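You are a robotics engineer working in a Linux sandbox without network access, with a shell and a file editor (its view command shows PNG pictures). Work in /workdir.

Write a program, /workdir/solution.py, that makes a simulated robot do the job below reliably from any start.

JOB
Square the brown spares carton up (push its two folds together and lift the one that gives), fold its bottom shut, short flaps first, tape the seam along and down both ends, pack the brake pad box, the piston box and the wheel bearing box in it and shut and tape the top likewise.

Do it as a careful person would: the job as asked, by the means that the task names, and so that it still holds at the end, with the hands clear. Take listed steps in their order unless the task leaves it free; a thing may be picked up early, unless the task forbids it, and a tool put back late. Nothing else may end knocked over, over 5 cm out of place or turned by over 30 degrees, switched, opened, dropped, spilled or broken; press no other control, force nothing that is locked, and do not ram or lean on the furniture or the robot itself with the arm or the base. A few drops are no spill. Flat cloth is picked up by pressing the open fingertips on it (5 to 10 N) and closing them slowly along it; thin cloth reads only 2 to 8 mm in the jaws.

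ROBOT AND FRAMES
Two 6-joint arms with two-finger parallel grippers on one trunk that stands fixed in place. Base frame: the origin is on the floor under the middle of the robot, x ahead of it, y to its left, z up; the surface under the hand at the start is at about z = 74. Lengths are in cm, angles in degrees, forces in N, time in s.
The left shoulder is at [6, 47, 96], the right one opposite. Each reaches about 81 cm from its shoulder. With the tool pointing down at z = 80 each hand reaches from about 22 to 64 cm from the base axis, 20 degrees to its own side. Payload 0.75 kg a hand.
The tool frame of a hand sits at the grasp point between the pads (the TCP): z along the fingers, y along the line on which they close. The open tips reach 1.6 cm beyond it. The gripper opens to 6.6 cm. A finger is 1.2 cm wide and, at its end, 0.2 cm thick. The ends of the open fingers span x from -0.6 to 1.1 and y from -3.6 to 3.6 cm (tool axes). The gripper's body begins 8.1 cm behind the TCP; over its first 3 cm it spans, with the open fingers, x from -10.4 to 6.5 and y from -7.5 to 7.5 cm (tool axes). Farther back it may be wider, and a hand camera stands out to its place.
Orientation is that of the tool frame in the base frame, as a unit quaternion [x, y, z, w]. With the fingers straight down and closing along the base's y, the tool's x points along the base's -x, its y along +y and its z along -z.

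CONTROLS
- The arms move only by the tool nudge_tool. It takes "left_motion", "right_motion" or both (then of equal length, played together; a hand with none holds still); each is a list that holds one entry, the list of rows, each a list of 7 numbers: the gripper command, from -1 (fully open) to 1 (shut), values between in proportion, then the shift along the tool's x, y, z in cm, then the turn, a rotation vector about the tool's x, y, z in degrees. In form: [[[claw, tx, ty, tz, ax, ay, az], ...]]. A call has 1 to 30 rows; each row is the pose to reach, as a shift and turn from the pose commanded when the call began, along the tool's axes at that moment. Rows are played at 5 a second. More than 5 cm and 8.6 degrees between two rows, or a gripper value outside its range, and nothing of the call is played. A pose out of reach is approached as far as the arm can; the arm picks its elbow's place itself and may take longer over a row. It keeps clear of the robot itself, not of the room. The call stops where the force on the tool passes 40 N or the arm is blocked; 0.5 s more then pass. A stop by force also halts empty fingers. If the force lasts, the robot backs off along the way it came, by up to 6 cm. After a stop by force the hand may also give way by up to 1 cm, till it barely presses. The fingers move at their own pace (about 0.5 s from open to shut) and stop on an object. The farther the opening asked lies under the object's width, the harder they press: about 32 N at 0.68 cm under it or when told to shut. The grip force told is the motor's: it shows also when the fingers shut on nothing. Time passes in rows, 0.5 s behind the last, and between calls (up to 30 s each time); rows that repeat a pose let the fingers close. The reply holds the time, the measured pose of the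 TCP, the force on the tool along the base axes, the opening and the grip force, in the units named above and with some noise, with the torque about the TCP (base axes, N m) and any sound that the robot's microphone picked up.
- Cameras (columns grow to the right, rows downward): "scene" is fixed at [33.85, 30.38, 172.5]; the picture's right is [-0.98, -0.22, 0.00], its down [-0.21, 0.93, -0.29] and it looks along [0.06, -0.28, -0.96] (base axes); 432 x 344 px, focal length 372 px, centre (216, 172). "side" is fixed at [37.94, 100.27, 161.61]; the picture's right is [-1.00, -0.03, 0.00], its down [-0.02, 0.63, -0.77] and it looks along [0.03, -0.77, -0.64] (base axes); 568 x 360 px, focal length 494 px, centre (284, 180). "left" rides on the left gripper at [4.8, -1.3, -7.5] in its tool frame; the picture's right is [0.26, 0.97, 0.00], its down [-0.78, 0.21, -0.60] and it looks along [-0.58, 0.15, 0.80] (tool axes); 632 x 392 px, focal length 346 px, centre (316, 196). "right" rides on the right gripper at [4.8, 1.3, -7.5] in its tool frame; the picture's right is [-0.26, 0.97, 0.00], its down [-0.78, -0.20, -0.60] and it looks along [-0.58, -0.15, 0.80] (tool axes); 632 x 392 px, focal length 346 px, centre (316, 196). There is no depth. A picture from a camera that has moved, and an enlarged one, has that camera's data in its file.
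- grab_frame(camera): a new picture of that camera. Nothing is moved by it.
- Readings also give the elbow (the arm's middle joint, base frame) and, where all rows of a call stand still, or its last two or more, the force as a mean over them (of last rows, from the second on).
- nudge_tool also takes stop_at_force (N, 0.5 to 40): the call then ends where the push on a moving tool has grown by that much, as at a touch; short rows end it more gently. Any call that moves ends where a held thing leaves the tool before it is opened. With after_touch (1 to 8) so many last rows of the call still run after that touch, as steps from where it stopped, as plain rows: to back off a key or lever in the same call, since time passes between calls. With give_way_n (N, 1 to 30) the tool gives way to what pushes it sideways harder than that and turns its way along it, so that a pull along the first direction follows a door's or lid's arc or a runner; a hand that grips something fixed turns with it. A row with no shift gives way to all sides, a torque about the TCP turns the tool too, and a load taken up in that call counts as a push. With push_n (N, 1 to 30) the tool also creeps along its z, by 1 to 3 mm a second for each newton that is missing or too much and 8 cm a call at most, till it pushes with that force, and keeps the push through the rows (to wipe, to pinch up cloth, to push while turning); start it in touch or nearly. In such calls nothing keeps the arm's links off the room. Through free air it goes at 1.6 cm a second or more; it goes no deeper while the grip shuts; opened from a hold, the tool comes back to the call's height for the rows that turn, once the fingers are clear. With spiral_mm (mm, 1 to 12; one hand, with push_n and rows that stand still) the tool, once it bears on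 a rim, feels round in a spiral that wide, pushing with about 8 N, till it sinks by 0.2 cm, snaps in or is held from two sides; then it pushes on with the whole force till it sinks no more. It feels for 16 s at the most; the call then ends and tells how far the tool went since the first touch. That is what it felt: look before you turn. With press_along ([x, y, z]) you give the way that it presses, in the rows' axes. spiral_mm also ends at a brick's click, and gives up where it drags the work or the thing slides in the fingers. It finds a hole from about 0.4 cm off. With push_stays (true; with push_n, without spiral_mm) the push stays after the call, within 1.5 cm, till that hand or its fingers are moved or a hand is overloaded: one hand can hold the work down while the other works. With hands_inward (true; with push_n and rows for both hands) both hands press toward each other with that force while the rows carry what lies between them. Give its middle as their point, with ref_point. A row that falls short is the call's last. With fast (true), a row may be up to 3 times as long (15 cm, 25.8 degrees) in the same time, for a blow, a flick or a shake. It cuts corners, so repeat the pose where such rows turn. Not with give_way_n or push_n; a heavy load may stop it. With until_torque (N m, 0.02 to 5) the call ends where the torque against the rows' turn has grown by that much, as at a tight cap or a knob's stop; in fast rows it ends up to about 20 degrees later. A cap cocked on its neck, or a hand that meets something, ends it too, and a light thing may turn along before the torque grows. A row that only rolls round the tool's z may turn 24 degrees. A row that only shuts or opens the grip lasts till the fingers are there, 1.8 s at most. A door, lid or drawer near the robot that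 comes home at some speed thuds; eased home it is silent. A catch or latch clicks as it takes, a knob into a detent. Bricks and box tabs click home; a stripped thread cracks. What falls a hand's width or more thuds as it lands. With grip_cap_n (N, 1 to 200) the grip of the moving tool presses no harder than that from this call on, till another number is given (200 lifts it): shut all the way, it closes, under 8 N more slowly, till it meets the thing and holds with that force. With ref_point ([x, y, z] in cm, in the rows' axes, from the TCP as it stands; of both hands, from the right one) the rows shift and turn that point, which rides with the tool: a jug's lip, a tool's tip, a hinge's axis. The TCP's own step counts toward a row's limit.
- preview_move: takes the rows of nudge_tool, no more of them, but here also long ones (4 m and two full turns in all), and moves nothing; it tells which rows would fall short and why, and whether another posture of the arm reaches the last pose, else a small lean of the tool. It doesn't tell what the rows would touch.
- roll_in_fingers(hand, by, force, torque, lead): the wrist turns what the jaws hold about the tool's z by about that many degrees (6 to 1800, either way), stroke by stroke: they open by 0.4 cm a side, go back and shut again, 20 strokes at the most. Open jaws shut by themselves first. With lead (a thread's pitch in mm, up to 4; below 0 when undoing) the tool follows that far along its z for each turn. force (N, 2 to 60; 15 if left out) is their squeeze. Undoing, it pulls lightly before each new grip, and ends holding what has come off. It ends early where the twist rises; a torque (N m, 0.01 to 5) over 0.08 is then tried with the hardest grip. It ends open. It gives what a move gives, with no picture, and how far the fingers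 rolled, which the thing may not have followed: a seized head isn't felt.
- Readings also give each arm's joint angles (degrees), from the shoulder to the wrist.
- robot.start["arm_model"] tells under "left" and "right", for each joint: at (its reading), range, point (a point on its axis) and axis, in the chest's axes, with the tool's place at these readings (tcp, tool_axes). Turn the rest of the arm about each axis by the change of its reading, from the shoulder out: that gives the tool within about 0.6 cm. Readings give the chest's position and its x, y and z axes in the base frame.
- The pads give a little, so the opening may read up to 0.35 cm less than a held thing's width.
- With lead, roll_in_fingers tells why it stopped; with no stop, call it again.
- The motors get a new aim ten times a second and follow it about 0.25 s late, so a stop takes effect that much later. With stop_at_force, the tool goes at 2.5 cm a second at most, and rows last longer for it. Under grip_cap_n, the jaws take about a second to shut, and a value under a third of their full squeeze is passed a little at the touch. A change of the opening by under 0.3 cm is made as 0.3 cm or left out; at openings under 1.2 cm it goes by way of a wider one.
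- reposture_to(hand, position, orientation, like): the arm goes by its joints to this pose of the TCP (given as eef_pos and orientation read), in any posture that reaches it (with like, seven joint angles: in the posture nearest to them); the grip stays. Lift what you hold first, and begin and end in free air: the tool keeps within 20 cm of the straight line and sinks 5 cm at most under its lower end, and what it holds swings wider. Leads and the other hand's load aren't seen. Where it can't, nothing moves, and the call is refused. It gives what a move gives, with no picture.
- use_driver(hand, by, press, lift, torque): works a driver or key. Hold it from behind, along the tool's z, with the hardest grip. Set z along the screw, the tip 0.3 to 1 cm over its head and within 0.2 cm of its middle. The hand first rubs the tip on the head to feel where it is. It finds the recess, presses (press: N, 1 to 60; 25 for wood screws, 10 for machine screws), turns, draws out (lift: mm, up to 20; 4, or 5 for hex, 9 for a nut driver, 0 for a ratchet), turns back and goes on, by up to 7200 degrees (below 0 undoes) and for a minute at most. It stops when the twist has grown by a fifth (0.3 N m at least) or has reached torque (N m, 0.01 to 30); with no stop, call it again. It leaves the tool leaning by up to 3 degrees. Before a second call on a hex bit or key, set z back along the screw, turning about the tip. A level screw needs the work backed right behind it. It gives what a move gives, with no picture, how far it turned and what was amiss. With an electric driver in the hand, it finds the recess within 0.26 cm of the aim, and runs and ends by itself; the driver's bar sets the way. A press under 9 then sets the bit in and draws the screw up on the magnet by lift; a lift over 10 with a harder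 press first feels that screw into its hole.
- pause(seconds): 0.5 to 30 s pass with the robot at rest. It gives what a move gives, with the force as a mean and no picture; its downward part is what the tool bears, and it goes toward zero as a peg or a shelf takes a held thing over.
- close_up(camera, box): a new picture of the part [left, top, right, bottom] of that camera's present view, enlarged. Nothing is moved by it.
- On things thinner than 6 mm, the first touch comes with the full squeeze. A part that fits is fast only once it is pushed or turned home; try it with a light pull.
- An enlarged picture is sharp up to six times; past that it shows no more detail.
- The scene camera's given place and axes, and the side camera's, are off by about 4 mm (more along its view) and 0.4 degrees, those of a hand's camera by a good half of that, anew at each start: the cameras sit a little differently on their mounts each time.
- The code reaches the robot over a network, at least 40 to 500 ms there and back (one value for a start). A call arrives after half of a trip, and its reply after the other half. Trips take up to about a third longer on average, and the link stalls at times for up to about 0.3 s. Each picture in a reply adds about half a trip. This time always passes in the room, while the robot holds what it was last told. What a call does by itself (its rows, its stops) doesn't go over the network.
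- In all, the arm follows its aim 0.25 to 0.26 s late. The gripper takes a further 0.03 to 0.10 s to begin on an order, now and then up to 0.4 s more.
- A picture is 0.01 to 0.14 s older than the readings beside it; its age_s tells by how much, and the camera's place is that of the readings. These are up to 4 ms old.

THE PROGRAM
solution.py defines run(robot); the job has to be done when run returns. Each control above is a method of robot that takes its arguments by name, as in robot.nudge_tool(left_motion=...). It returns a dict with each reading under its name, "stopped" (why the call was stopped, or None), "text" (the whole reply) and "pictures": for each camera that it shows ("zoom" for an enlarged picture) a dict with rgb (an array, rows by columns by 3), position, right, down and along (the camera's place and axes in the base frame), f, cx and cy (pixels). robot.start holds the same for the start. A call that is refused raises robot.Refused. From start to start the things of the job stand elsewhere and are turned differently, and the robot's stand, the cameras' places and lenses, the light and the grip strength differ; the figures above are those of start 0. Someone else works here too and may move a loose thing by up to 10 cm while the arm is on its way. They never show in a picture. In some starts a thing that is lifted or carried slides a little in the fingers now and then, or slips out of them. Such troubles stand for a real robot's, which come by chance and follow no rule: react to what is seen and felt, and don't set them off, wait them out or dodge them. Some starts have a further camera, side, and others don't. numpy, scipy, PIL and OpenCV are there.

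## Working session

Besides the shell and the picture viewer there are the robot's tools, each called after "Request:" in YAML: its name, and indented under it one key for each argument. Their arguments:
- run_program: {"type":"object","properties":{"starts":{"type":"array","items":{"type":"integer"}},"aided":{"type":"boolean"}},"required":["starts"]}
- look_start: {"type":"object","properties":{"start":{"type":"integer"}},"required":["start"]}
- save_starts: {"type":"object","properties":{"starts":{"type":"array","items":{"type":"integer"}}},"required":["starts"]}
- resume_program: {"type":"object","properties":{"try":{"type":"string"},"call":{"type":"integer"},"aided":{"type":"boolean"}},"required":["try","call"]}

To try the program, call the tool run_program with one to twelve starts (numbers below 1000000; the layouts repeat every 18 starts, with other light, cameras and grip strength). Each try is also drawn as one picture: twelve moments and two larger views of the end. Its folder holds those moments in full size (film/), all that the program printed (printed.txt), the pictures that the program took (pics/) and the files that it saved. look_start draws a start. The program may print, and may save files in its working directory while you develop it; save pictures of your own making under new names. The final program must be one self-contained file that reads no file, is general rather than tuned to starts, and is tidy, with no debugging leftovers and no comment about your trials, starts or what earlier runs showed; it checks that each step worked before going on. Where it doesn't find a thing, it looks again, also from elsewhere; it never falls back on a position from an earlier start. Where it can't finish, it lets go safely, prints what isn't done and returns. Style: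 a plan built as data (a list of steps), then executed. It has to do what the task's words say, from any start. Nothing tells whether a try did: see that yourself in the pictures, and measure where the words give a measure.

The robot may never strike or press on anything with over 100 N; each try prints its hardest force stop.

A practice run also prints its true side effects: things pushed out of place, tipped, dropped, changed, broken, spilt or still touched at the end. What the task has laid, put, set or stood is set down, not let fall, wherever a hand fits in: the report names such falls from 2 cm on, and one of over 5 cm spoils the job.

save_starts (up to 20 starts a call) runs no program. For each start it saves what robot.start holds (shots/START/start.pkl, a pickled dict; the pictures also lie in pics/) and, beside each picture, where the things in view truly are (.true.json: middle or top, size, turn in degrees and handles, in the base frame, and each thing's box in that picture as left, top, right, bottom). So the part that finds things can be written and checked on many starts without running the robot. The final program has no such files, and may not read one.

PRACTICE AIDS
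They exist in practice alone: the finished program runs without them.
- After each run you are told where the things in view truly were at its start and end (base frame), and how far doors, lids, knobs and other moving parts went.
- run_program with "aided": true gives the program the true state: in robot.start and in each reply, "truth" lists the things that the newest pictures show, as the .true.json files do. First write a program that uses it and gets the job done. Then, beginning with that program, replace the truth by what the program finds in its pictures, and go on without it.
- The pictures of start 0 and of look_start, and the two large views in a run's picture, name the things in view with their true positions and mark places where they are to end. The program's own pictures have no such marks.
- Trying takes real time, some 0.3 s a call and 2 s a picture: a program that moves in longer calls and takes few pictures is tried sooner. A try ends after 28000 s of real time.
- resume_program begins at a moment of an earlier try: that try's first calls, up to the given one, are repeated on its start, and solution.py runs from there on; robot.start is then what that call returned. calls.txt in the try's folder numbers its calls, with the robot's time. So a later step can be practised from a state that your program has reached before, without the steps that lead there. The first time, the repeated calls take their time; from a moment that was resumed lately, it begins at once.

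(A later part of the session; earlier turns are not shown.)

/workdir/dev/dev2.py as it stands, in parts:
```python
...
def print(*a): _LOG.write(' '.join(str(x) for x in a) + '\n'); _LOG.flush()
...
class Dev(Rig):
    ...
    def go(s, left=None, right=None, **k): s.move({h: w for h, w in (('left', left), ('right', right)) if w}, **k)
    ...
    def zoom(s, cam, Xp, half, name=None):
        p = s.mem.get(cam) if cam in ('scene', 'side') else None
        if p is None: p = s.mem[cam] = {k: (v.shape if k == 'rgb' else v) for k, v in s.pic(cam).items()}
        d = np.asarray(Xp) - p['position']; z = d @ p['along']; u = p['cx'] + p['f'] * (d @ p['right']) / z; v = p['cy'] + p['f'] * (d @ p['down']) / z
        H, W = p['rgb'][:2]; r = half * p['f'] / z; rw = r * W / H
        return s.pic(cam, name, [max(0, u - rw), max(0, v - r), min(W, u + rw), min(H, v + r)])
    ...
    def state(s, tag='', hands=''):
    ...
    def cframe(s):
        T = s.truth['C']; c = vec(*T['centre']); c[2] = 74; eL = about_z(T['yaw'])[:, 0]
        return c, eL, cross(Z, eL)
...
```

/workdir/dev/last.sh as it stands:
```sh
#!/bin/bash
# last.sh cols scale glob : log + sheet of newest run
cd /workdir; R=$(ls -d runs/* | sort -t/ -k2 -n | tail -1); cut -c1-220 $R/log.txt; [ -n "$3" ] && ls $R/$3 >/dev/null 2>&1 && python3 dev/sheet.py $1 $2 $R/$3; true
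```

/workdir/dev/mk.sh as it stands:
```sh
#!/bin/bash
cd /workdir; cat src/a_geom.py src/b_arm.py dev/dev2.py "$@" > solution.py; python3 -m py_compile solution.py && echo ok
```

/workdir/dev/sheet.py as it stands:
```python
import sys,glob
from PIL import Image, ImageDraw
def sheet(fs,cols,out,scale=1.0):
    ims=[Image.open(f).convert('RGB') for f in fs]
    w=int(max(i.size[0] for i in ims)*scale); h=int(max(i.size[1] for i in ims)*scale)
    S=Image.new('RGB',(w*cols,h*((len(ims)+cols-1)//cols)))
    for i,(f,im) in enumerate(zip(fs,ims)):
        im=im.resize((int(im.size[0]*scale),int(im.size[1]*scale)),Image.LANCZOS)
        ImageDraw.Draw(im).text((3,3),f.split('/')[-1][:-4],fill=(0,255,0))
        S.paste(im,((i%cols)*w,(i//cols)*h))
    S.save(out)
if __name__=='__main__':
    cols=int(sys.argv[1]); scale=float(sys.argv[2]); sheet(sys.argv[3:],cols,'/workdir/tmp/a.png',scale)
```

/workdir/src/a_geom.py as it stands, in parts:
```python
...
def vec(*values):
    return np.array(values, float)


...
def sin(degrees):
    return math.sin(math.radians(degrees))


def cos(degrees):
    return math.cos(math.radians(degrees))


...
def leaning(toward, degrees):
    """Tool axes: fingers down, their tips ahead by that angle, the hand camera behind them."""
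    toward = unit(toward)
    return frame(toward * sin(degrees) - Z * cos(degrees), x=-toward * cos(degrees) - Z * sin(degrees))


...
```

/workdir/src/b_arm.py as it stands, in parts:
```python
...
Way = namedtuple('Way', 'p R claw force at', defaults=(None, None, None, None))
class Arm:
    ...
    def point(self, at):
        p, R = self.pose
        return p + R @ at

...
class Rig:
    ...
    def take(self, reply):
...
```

Request:
resume_program:
  try: "044_start0"
  call: 42
  aided: true

```text
start 0: the program ran to its end; ended at 84 s after 9 calls; force stops 0; side effects: spares gun was pushed out of place; picture: runs/045_start0/film.png
truly, at the start (base frame, cm): brown spares carton middle [44.7, -6.8, 74.2], turned -95.0 degrees; brake pad box middle [35.7, 30.8, 75.5], turned -66.0 degrees; brown spares carton inside top [40.2, -6.5, 81.8], turned -95.0 degrees; piston box middle [56.8, 17.9, 76.6], turned -100.0 degrees; wheel bearing box middle [49.8, 30.1, 75.4], turned -20.0 degrees; brown spares carton left bottom flap middle [36.5, -3.1, 74.8], turned to 0.0 degrees (shut 90.0, open 0.0); brown spares carton front bottom flap middle [35.8, -6.1, 74.2], turned to 0.0 degrees (shut 90.0, open 0.0); brown spares carton left wall middle [44.9, -3.8, 74.8], turned to 2.0 degrees (shut 90.0, open 0.0); brown spares carton back bottom flap middle [34.5, -21.0, 75.1], turned to 0.0 degrees (shut 90.0, open 0.0); brown spares carton back wall middle [43.3, -21.8, 75.1], turned to 178.0 degrees (shut 90.0, open 0.0); brown spares carton left top flap middle [53.4, -4.6, 74.8], turned to 0.0 degrees (shut 90.0, open 0.0); brown spares carton front top flap middle [53.5, -7.6, 74.2], turned to 0.0 degrees (shut 90.0, open 0.0); brown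 spares carton back top flap middle [52.2, -22.6, 75.1], turned to 0.0 degrees (shut 90.0, open 0.0); leaflet middle [71.5, -12.5, 87.3], turned -109.0 degrees
truly, at the end (base frame, cm): brown spares carton middle [45.3, 6.9, 74.2], turned -103.0 degrees; brake pad box middle [35.7, 30.8, 75.5], turned -66.0 degrees; brown spares carton inside top [40.9, 7.9, 81.8], turned -103.0 degrees; piston box middle [57.2, 19.0, 76.6], turned -104.0 degrees; wheel bearing box middle [49.8, 30.1, 75.4], turned -20.0 degrees; brown spares carton right wall middle [41.8, -7.9, 80.2], turned to 52.0 degrees (shut 90.0, open 0.0); brown spares carton right top flap middle [50.1, -9.9, 80.2], turned to -0.0 degrees (shut 90.0, open 0.0); brown spares carton back wall middle [43.2, -2.1, 86.4], turned to 128.0 degrees (shut 90.0, open 0.0); brown spares carton back top flap middle [51.8, -4.1, 86.4], turned to 0.0 degrees (shut 90.0, open 0.0); brown spares carton right bottom flap middle [33.5, -6.0, 80.2], turned to -0.0 degrees (shut 90.0, open 0.0); brown spares carton back bottom flap middle [34.5, 0.0, 86.4], turned to 0.0 degrees (shut 90.0, open 0.0); brown spares carton left bottom flap middle [38.4, 14.7, 80.4], turned to -0.0 degrees (shut 90.0, open 0.0); brown spares carton left wall middle [46.6, 12.8, 80.4], turned to 52.0 degrees (shut 90.0, open 0.0); brown spares carton left top flap middle [54.9, 10.9, 80.4], turned to 0.4 degrees (shut 90.0, open 0.0); brown spares carton front bottom flap middle [36.6, 8.9, 74.2], turned to 0.0 degrees (shut 90.0, open 0.0); leaflet middle [71.5, -12.5, 87.3], turned -109.0 degrees
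truly, parts that move: brown spares carton left bottom flap turns from 90 (shut) to 0 (open) degrees: 0 at the start, 0 to 0 on the way, -0 at the end; brown spares carton front bottom flap turns from 90 (shut) to 0 (open) degrees: 0 at the start, 0 to 0 on the way, 0 at the end; brown spares carton left wall turns from 90 (shut) to 0 (open) degrees: 2 at the start, 2 to 101.4 on the way, 52 at the end; brown spares carton back bottom flap turns from 90 (shut) to 0 (open) degrees: 0 at the start, 0 to 0 on the way, 0 at the end; brown spares carton back wall turns from 90 (shut) to 0 (open) degrees: 178 at the start, 78.6 to 178 on the way, 128 at the end; brown spares carton left top flap turns from 90 (shut) to 0 (open) degrees: 0 at the start, 0 to 0.4 on the way, 0.4 at the end; brown spares carton front top flap turns from 90 (shut) to 0 (open) degrees: 0 at the start, 0 to 0 on the way, 0 at the end; brown spares carton back top flap turns from 90 (shut) to 0 (open) degrees: 0 at the start, 0 to 0 on the way, 0 at the end
```

```bash
cd /workdir && dev/last.sh 2 0.7 '[ab]*.png'
```

```text
resumed 68.6 68.6
[72.3] a C(44.4 -6.4 74.2) y-97 t0 W(99.6) b(0 0 0 0) t(0 0 0 0) |l(43.3 24.3 95.9) e(0.0 -0.1 -0.1) F(0 0 -3) |r(43.8 -14.5 88.9) e(0.3 -0.2 -0.0) F(4 1 11)
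[76.7] b135a C(45.2 6.9 74.2) y-103 t0 W(75.0) b(0 0 0 0) t(0 0 0 0) |l(43.3 24.4 96.1) e(0.1 0.0 0.1) F(1 -1 -2) |r(44.1 -6.8 83.7) e(-0.4 -0.5 -1.1) F(-4 -4 1)
[80.5] b135b C(45.3 6.9 74.2) y-103 t0 W(52.0) b(0 0 0 0) t(0 0 0 0) |l(43.3 24.4 96.2) e(0.1 -0.0 0.2) F(1 0 -2) |r(42.8 -16.5 88.0) e(-0.4 -0.2 -1.2) F(5 3 -2)
[83.5] b135c C(45.3 6.9 74.2) y-103 t0 W(52.0) b(0 0 0 0) t(0 0 0 0) |l(43.3 24.4 96.2) e(0.1 -0.0 0.2) F(1 -1 -1) |r(43.2 -16.4 91.3) e(0.0 -0.1 0.1) F(1 1 -3)
```

```bash
cd /workdir
cat > dev/e27.py <<'EOF'
FROM='044_start0'
LEAD=vec(0,0,1.7); TRAIL=vec(1,0,1.7)
def main(b):
    b.zoom('scene',(44,-12,80),25); c,eL,eH=b.cframe(); A=c-10.5*eL; B=c+10.5*eL
    def look(tag): b.zoom('side',c+8*Z,18,tag); b.state(tag,'lr')
    L=b.arms['left'].point(LEAD); r=(B-L)@eL; print(r); Bh=L+r*eL; Bh[2]=74.35
    def low(d,f=1.5):
        u=cos(d)*eL-sin(d)*Z; return Way(Bh-r*u+0.1*Z,leaning(eL,54),force=f*u,at=LEAD)
    top=Way(B+15.15*Z,leaning(-eL,30),force=-7*Z,at=LEAD)
    b.go(left=[low(0)],right=[top])
    for m in (20,40):
        b.go(left=[low(d) for d in np.linspace(m-15,m,4)],speed=1); look(f'a{m}')
    b.go(left=[low(d,1) for d in np.linspace(35,0,8)],speed=1.5); look('b')
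    b.go(left=[Way(L-4*eL+1*Z,None,at=LEAD)]); b.go(right=[Way(B+18*Z,None,at=LEAD)],speed=1,hold=3); look('c')
    b.take(b.robot.pause(seconds=20)); look('d')
EOF
dev/mk.sh dev/e27.py
```

```text
ok
```

Request:
resume_program:
  try: "044_start0"
  call: 38
  aided: true

```text
start 0: the program ran to its end; ended at 103 s after 13 calls; force stops 0; side effects: spares gun was pushed out of place; picture: runs/046_start0/film.png
truly, at the start (base frame, cm): brown spares carton middle [44.7, -6.8, 74.2], turned -95.0 degrees; brake pad box middle [35.7, 30.8, 75.5], turned -66.0 degrees; brown spares carton inside top [40.2, -6.5, 81.8], turned -95.0 degrees; piston box middle [56.8, 17.9, 76.6], turned -100.0 degrees; wheel bearing box middle [49.8, 30.1, 75.4], turned -20.0 degrees; brown spares carton left bottom flap middle [36.5, -3.1, 74.8], turned to 0.0 degrees (shut 90.0, open 0.0); brown spares carton front bottom flap middle [35.8, -6.1, 74.2], turned to 0.0 degrees (shut 90.0, open 0.0); brown spares carton left wall middle [44.9, -3.8, 74.8], turned to 2.0 degrees (shut 90.0, open 0.0); brown spares carton back bottom flap middle [34.5, -21.0, 75.1], turned to 0.0 degrees (shut 90.0, open 0.0); brown spares carton back wall middle [43.3, -21.8, 75.1], turned to 178.0 degrees (shut 90.0, open 0.0); brown spares carton left top flap middle [53.4, -4.6, 74.8], turned to 0.0 degrees (shut 90.0, open 0.0); brown spares carton front top flap middle [53.5, -7.6, 74.2], turned to 0.0 degrees (shut 90.0, open 0.0); brown spares carton back top flap middle [52.2, -22.6, 75.1], turned to 0.0 degrees (shut 90.0, open 0.0); leaflet middle [71.5, -12.5, 87.3], turned -109.0 degrees
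truly, at the end (base frame, cm): brown spares carton middle [44.4, -6.4, 74.2], turned -97.0 degrees; brake pad box middle [35.7, 30.8, 75.5], turned -66.0 degrees; piston box middle [56.8, 17.9, 76.6], turned -100.0 degrees; wheel bearing box middle [49.8, 30.1, 75.4], turned -20.0 degrees; brown spares carton left wall middle [45.5, 2.3, 81.7], turned to 74.9 degrees (shut 90.0, open 0.0); brown spares carton back wall middle [44.0, -10.2, 89.0], turned to 105.1 degrees (shut 90.0, open 0.0); brown spares carton left top flap middle [53.9, 1.2, 81.7], turned to 0.0 degrees (shut 90.0, open 0.0); brown spares carton left bottom flap middle [37.1, 3.3, 81.7], turned to 0.0 degrees (shut 90.0, open 0.0); brown spares carton back bottom flap middle [35.1, -9.2, 89.0], turned to 0.0 degrees (shut 90.0, open 0.0); brown spares carton right wall middle [42.9, -18.9, 81.6], turned to 74.9 degrees (shut 90.0, open 0.0); brown spares carton back top flap middle [52.8, -11.3, 89.0], turned to 0.0 degrees (shut 90.0, open 0.0); brown spares carton right bottom flap middle [34.5, -17.9, 81.5], turned to -0.0 degrees (shut 90.0, open 0.0); brown spares carton right top flap middle [51.3, -20.0, 81.5], turned to -0.0 degrees (shut 90.0, open 0.0); brown spares carton front top flap middle [53.2, -7.5, 74.2], turned to 0.0 degrees (shut 90.0, open 0.0); brown spares carton front bottom flap middle [35.6, -5.3, 74.2], turned to 0.0 degrees (shut 90.0, open 0.0); leaflet middle [71.5, -12.5, 87.3], turned -109.0 degrees
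truly, parts that move: brown spares carton left bottom flap turns from 90 (shut) to 0 (open) degrees: 0 at the start, 0 to 0 on the way, 0 at the end; brown spares carton front bottom flap turns from 90 (shut) to 0 (open) degrees: 0 at the start, 0 to 0 on the way, 0 at the end; brown spares carton left wall turns from 90 (shut) to 0 (open) degrees: 2 at the start, 2 to 129.9 on the way, 74.9 at the end; brown spares carton back bottom flap turns from 90 (shut) to 0 (open) degrees: 0 at the start, 0 to 0 on the way, 0 at the end; brown spares carton back wall turns from 90 (shut) to 0 (open) degrees: 178 at the start, 50.1 to 178 on the way, 105.1 at the end; brown spares carton left top flap turns from 90 (shut) to 0 (open) degrees: 0 at the start, 0 to 0 on the way, 0 at the end; brown spares carton front top flap turns from 90 (shut) to 0 (open) degrees: 0 at the start, 0 to 0 on the way, 0 at the end; brown spares carton back top flap turns from 90 (shut) to 0 (open) degrees: 0 at the start, 0 to 0 on the way, 0 at the end
```

```bash
cd /workdir && dev/last.sh 3 0.6 '[a-d]*.png'
```

```text
resumed 63.8 63.8
21.34876765260997
[68.1] a20 C(44.4 -7.2 77.9) y-97 t21 W(110.7) b(0 0 0 0) t(0 0 0 0) |l(45.5 2.9 81.3) e(-0.3 -0.1 -0.4) F(1 0 -5) |r(43.6 -17.2 89.1) e(0.4 -0.3 -0.1) F(-3 -4 11)
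[71.3] a40 C(44.2 -8.9 80.8) y-97 t39 W(129.9) b(0 0 0 0) t(0 0 0 0) |l(45.5 -0.5 87.8) e(0.2 0.2 -0.3) F(1 2 -4) |r(43.6 -17.2 88.9) e(0.4 -0.3 -0.2) F(0 -3 11)
[76.1] b C(44.5 -6.4 74.2) y-97 t0 W(90.2) b(0 0 0 0) t(0 0 0 0) |l(46.3 4.4 74.6) e(0.3 0.2 0.1) F(-3 5 3) |r(43.6 -17.1 89.0) e(0.4 -0.2 -0.1) F(0 -2 9)
COLLISION left {'piston box': np.float64(-0.0)}
[80.2] c C(44.4 -6.4 74.2) y-97 t0 W(74.9) b(0 0 0 0) t(0 0 0 0) |l(46.6 8.5 75.6) e(0.1 0.2 0.0) F(4 -2 -4) |r(43.2 -16.8 92.0) e(-0.0 0.1 0.0) F(0 0 -3)
[101.8] d C(44.4 -6.4 74.2) y-97 t0 W(74.9) b(0 0 0 0) t(0 0 0 0) |l(46.5 8.4 76.0) e(0.1 0.1 0.4) F(2 -1 -3) |r(43.3 -16.7 92.6) e(0.1 0.2 0.6) F(1 1 -2)
```

```bash
cd /workdir && ls dev src runs | head -120
```

```text
dev:
dev2.py
e01.py
e02.py
e03.py
e04.py
e05.py
e06.py
e07.py
e08.py
e09.py
e10.py
e11.py
e12.py
e13.py
e14.py
e15.py
e16.py
e17.py
e18.py
e19.py
e20.py
e21.py
e22.py
e23.py
e24.py
e25.py
e26.py
e27.py
gun.py
last.sh
lib.py
mk.sh
sheet.py

runs:
002_start1
003_start3
004_start14
005_start14
006_start0
007_start0
008_start0
009_start0
010_start0
011_start0
012_start0
013_start0
014_start0
015_start0
016_start0
017_start0
018_start0
019_start0
020_start0
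021_start0
022_start0
023_start0
024_start0
025_start0
025_start6
026_start0
027_start0
028_start0
029_start0
030_start0
031_start0
032_start0
033_start0
034_start0
034_start11
034_start5
035_start0
036_start0
037_start0
038_start0
039_start0
040_start0
041_start0
042_start0
043_start0
044_start0
045_start0
046_start0

src:
a_geom.py
b_arm.py
```

```bash
cd /workdir && cat src/a_geom.py src/b_arm.py
```

```text
import math
from collections import namedtuple

import cv2
import numpy as np
from scipy.spatial.transform import Rotation

# --------------------------------------------------------------------------- geometry
X, Y, Z = np.eye(3)


class Trouble(Exception):
    """A step could not be done."""


def vec(*values):
    return np.array(values, float)


def unit(v):
    return np.asarray(v, float) / np.linalg.norm(v)


def cross(a, b):
    return np.array([a[1] * b[2] - a[2] * b[1], a[2] * b[0] - a[0] * b[2], a[0] * b[1] - a[1] * b[0]])


def sin(degrees):
    return math.sin(math.radians(degrees))


def cos(degrees):
    return math.cos(math.radians(degrees))


def heading(v):
    return math.degrees(math.atan2(v[1], v[0]))


def wrap(degrees, period=360):
    return (degrees + period / 2) % period - period / 2


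def turn(axis, degrees):
    return cv2.Rodrigues(unit(axis) * math.radians(degrees))[0]


def turn_by(vector):
    """Rotation matrix of a rotation vector in degrees."""
    return cv2.Rodrigues(np.radians(np.asarray(vector, float)))[0]


def turn_of(R):
    """Rotation vector, in degrees, of a rotation matrix."""
    return np.degrees(Rotation.from_matrix(R).as_rotvec())


def about_y(degrees):
    c, s = cos(degrees), sin(degrees)
    return np.array([[c, 0, s], [0, 1, 0], [-s, 0, c]])


def about_z(degrees):
    c, s = cos(degrees), sin(degrees)
    return np.array([[c, -s, 0], [s, c, 0], [0, 0, 1]])


def frame(z, x=None, y=None):
    """Axes with the given z, and with x or y as near as can be to the given one."""
    z = unit(z)
    if x is None:
        x = cross(y, z)
    x = unit(x - z * (x @ z))
    return np.column_stack([x, cross(z, x), z])


def leaning(toward, degrees):
    """Tool axes: fingers down, their tips ahead by that angle, the hand camera behind them."""
    toward = unit(toward)
    return frame(toward * sin(degrees) - Z * cos(degrees), x=-toward * cos(degrees) - Z * sin(degrees))


DOWN = leaning(X, 0)

# --------------------------------------------------------------------------- arms
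HANDS = ('left', 'right')
OPEN, SHUT = -1.0, 1.0
TIP = vec(0.5, 0, 1.7)                      # middle of the shut fingertips, in tool axes
LIMITS = vec((-175, 175), (-104, 70), (2, 178), (-175, 175), (-105, 126), (-175, 175))
UPPER_ARM, FOREARM, WRIST = vec(6, 0, 30), 30.0, 20.0
SAG = vec(0, 0.16, 0.145, 0.7, 0.2, 0)      # degrees that each joint gives per N m of the arm's weight
GIVE = vec(0.9, 0.38, 0.29, 0.72, 0.45, 3)  # degrees that each joint gives per N m from outside
STICK = vec(0.16, 0.22, 0.43, 0.16, 0.22, 0.08)
STICK_PER_LOAD = vec(0, 0.085, 0, 0, 0, 0)

# A waypoint: the point `at` of the tool goes to p, with the tool's axes R, pressing there with `force`.
Way = namedtuple('Way', 'p R claw force at', defaults=(None, None, None, None))


class Arm:
    """Kinematics of one arm, and the commands that bring its soft joints to a true pose."""

    def __init__(self, name, shoulder):
        self.name, self.shoulder = name, shoulder
        self.side = 1 if name == 'left' else -1
        self.offset = np.zeros(6)           # true joint angles less the readings
        self.shift = np.zeros(3)            # true place of the shoulder less the given one
        self.mount = np.zeros(6)            # the hand camera's error on its mount: turn and shift
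        self.lean = np.zeros(6)             # the side from which each joint's friction was taken up
        self.trim = np.zeros(6)
        self.force = np.zeros(3)
        self.at = np.zeros(3)
        self.load = None                    # mass and middle, in tool axes, of what is held
        self.claw = OPEN
        self.read = self.aim = self.sent = None

    def links(self, q):
        """Joint axes, points on them, the TCP and the tool's axes."""
        s = -self.side
        waist = about_z(s * q[0])
        shoulder = self.shoulder + self.shift
        elbow = shoulder + waist @ about_y(q[1]) @ UPPER_ARM
        fore = waist @ about_y(q[1] + q[2])
        wrist = elbow + FOREARM * fore[:, 2]
        rolled = fore @ about_z(s * q[3])
        R = rolled @ about_y(q[4]) @ about_z(s * q[5])
        axes = np.array([s * Z, waist[:, 1], waist[:, 1], s * fore[:, 2], rolled[:, 1], s * R[:, 2]])
        points = np.array([shoulder, shoulder, elbow, wrist, wrist, wrist])
        return axes, points, wrist + WRIST * R[:, 2], R

    def pose_of(self, q):
        return self.links(q)[2:]

    def postures(self, p, R):
        """The joint angles that reach a pose, whatever their limits."""
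        s = -self.side
        w = p - WRIST * R[:, 2] - self.shoulder - self.shift
        a, d = np.linalg.norm(UPPER_ARM), np.linalg.norm(w)
        if not 5 < d < a + FOREARM - 0.01:
            return []
        crank = math.degrees(math.atan2(UPPER_ARM[0], UPPER_ARM[2]))
        bend = math.degrees(math.acos((d * d - a * a - FOREARM ** 2) / (2 * a * FOREARM)))
        rise = math.degrees(math.atan2(math.hypot(w[0], w[1]), w[2])
                            - math.acos((d * d + a * a - FOREARM ** 2) / (2 * a * d)))
        M = (about_z(heading(w)) @ about_y(rise + bend)).T @ R
        pitch = math.degrees(math.acos(min(1.0, max(-1.0, M[2, 2]))))
        return [vec(s * heading(w), rise - crank, bend + crank, s * heading(k * M[:, 2]), k * pitch,
                    s * heading((-k * M[2, 0], k * M[2, 1]))) for k in (1, -1)]

    def nearest(self, p, R, q):
        options = [q + wrap(other - q) for other in self.postures(p, R)]
        return min(options, key=lambda other: np.abs(other - q).sum()) if options else None

    def room(self, q):
        """Degrees left before the nearest joint limit."""
        q = q - self.offset
        return min(np.min(q - LIMITS[:, 0]), np.min(LIMITS[:, 1] - q))

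    @property
    def joints(self):
        return self.read + self.offset

    @property
    def pose(self):
        return self.pose_of(self.joints)

    def point(self, at):
        p, R = self.pose
        return p + R @ at

    def command_for(self, q, lean, force, at):
        """The pose to command so that the arm comes to rest at the true joint angles q."""
        axes, points, p, R = self.links(q)

        def torques(place, push):
            return np.einsum('ij,ij->i', axes, np.cross(place - points, push)) / 100

        elbow, wrist = points[2], points[3]
        weight = np.zeros(6)
        for joints, mass, middle in ((2, 0.8, 0.3 * self.shoulder + 0.7 * elbow), (3, 0.73, 0.4 * elbow + 0.6 * wrist),
                                     (5, 0.12, wrist + 4 * R[:, 2]), (6, 0.6, wrist + R @ vec(-1, 0, 9.5))):
            weight[:joints] += torques(middle, -9.81 * mass * Z)[:joints]
        outside = torques(p + R @ at, -force)
        if self.load:
            outside += torques(p + R @ self.load[1], -9.81 * self.load[0] * Z)
        stick = STICK + STICK_PER_LOAD * np.abs(weight + outside)
        p, R = self.pose_of(q - self.offset - SAG * weight - GIVE * outside + lean * stick + self.trim)
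        return p - self.shift, R


class Rig:
    """Both arms: turns waypoints into calls and keeps the books on what was commanded."""

    def __init__(self, robot):
        self.robot = robot
        self.arms = {hand: Arm(hand, vec(6, 47 * side, 96)) for hand, side in zip(HANDS, (1, -1))}
        self.take(robot.start)
        for arm in self.arms.values():
            self.resync(arm)

    def take(self, reply):
        self.reply = reply
        for hand, arm in self.arms.items():
            angles = reply[hand + '_joint angles']
            rough = vec(*angles[:2], *angles[3:])
            p, R = self.read_pose(hand)
            exact = arm.nearest(p + arm.shift, R, rough)
            arm.read = exact if exact is not None and np.abs(exact - rough).max() < 0.6 else rough
        return reply

    def read_pose(self, hand):
        return vec(*self.reply[hand + '_eef_pos']), Rotation.from_quat(self.reply[hand + '_orientation']).as_matrix()

    def resync(self, arm):
        arm.sent, arm.aim = self.read_pose(arm.name), arm.joints
        arm.trim, arm.lean, arm.force = np.zeros(6), np.zeros(6), np.zeros(3)

    def width(self, hand):
        return self.reply[hand + '_gripper_width']

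    def rows_through(self, paths, speed, spin):
        """For each hand the rows (joints, claw, force, at) through its waypoints; the hands keep in step."""
        rows = {hand: [] for hand in paths}
        now = {hand: (self.arms[hand].aim, self.arms[hand].claw, self.arms[hand].force, self.arms[hand].at)
               for hand in paths}
        for leg in range(max(map(len, paths.values()))):
            legs, count = {}, 1
            for hand, ways in paths.items():
                way = ways[leg] if leg < len(ways) else Way(None, force=now[hand][2], at=now[hand][3])
                at = np.zeros(3) if way.at is None else way.at
                p, R = self.arms[hand].pose_of(now[hand][0])
                start = p + R @ at
                shift = np.zeros(3) if way.p is None else way.p - start
                twist = np.zeros(3) if way.R is None else turn_of(way.R @ R.T)
                travel = np.linalg.norm(shift) + np.linalg.norm(at) * math.radians(np.linalg.norm(twist))
                count = max(count, math.ceil(travel / speed), math.ceil(np.linalg.norm(twist) / spin))
                legs[hand] = way, at, start, R, shift, twist
            for hand, (way, at, start, R, shift, twist) in legs.items():
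                arm, (q, claw, force, _) = self.arms[hand], now[hand]
                claw = claw if way.claw is None else way.claw
                goal = np.zeros(3) if way.force is None else way.force
                for k in np.arange(1, count + 1) / count:
                    axes = turn_by(k * twist) @ R
                    q = arm.nearest(start + k * shift - axes @ at, axes, q)
                    if q is None or arm.room(q) < 1.5:
                        raise Trouble(f'the {hand} arm cannot reach {np.round(start + k * shift)}')
                    rows[hand].append((q, claw, force + k * (goal - force), at))
                now[hand] = rows[hand][-1]
        return rows

    def move(self, paths, speed=3.0, spin=6.0, hold=0, **options):
        """Moves the hands through their waypoints, in cm and degrees a row."""
        rows = self.rows_through(paths, speed, spin)
        self.play({hand: steps + steps[-1:] * hold for hand, steps in rows.items()}, **options)

    def glide(self, hand, q, step=4.0):
        """Turns the joints evenly to q, which is safe where the wrist passes through straight."""
        arm = self.arms[hand]
        count = max(1, math.ceil(np.abs(q - arm.aim).max() / step))
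        self.play({hand: [(arm.aim + k / count * (q - arm.aim), arm.claw, np.zeros(3), np.zeros(3))
                          for k in range(1, count + 1)]})

    def play(self, rows, **options):
        poses = {}
        for hand, steps in rows.items():
            arm, poses[hand] = self.arms[hand], []
            for q, claw, force, at in steps:
                arm.lean = np.clip(arm.lean + (q - arm.aim) / 0.08, -1, 1)
                arm.aim, arm.claw, arm.force, arm.at = q, claw, force, at
                poses[hand].append((*arm.command_for(q, arm.lean, force, at), claw))
        self.send(poses, **options)

    def send(self, poses, **options):
        """Sends commanded poses, split where a step would be too long for one row."""
        steps, last = [], {hand: self.arms[hand].sent for hand in poses}
        for row in zip(*poses.values()):
            goal = dict(zip(poses, row))
            twist = {hand: turn_of(goal[hand][1] @ last[hand][1].T) for hand in goal}
            count = math.ceil(max(max(np.linalg.norm(goal[hand][0] - last[hand][0]) / 4.8,
                                      np.linalg.norm(twist[hand]) / 8.3, 0.1) for hand in goal))
            for k in np.arange(1, count + 1) / count:
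                steps.append({hand: (last[hand][0] + k * (p - last[hand][0]), turn_by(k * twist[hand]) @ last[hand][1], claw)
                              for hand, (p, _, claw) in goal.items()})
            last = goal
        for first in range(0, len(steps), 30):
            batch, motion = steps[first:first + 30], {}
            for hand in poses:
                p0, R0 = self.arms[hand].sent
                motion[hand + '_motion'] = [[[float(v) for v in (claw, *R0.T @ (p - p0), *turn_of(R0.T @ R))]
                                             for p, R, claw in (step[hand] for step in batch)]]
                self.arms[hand].sent = batch[-1][hand][:2]
            reply = self.take(self.robot.nudge_tool(**motion, **options))
            if reply['stopped'] or 'out of reach' in reply['text']:
                for hand in HANDS if reply['stopped'] else poses:
                    self.resync(self.arms[hand])
                raise Trouble(f"a move ended early: {reply['stopped'] or 'out of reach'}")

    def settle(self, *hands, within=0.15, tries=3):
        """Trims the commands of hands in free air until they stand where they were sent."""
        for _ in range(tries):
            rows = {}
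            for hand in hands:
                arm = self.arms[hand]
                p, R = arm.pose_of(arm.aim)
                if np.linalg.norm(p + R @ arm.at - arm.point(arm.at)) > within:
                    miss = arm.aim - arm.joints
                    onward = miss * arm.lean > 0
                    arm.trim = arm.trim + np.where(onward, 0.8, 0.5) * miss
                    arm.lean = np.where(np.abs(miss) > 0.1, np.sign(miss), arm.lean)
                    rows[hand] = [(arm.aim, arm.claw, arm.force, arm.at)]
            if not rows:
                return
            self.play(rows)

    def swing(self, hand, q):
        """Takes an arm by its joints to the true joint angles q."""
        arm = self.arms[hand]
        arm.trim, arm.force, arm.at = np.zeros(6), np.zeros(3), np.zeros(3)
        arm.lean = np.clip((q - arm.aim) / 0.08, -1, 1)
        p, R = arm.command_for(q, arm.lean, arm.force, arm.at)
        like = [float(v) for v in (*q[:2], 0, *q[2:])]
        reply = self.take(self.robot.reposture_to(hand=hand, position=p.tolist(), like=like,
                                                  orientation=Rotation.from_matrix(R).as_quat().tolist()))
        arm.sent, arm.aim = (p, R), q
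        if reply['stopped'] or np.abs(arm.joints - q).max() > 8:
            self.resync(arm)
            raise Trouble(f'the {hand} arm did not reach its posture')
```

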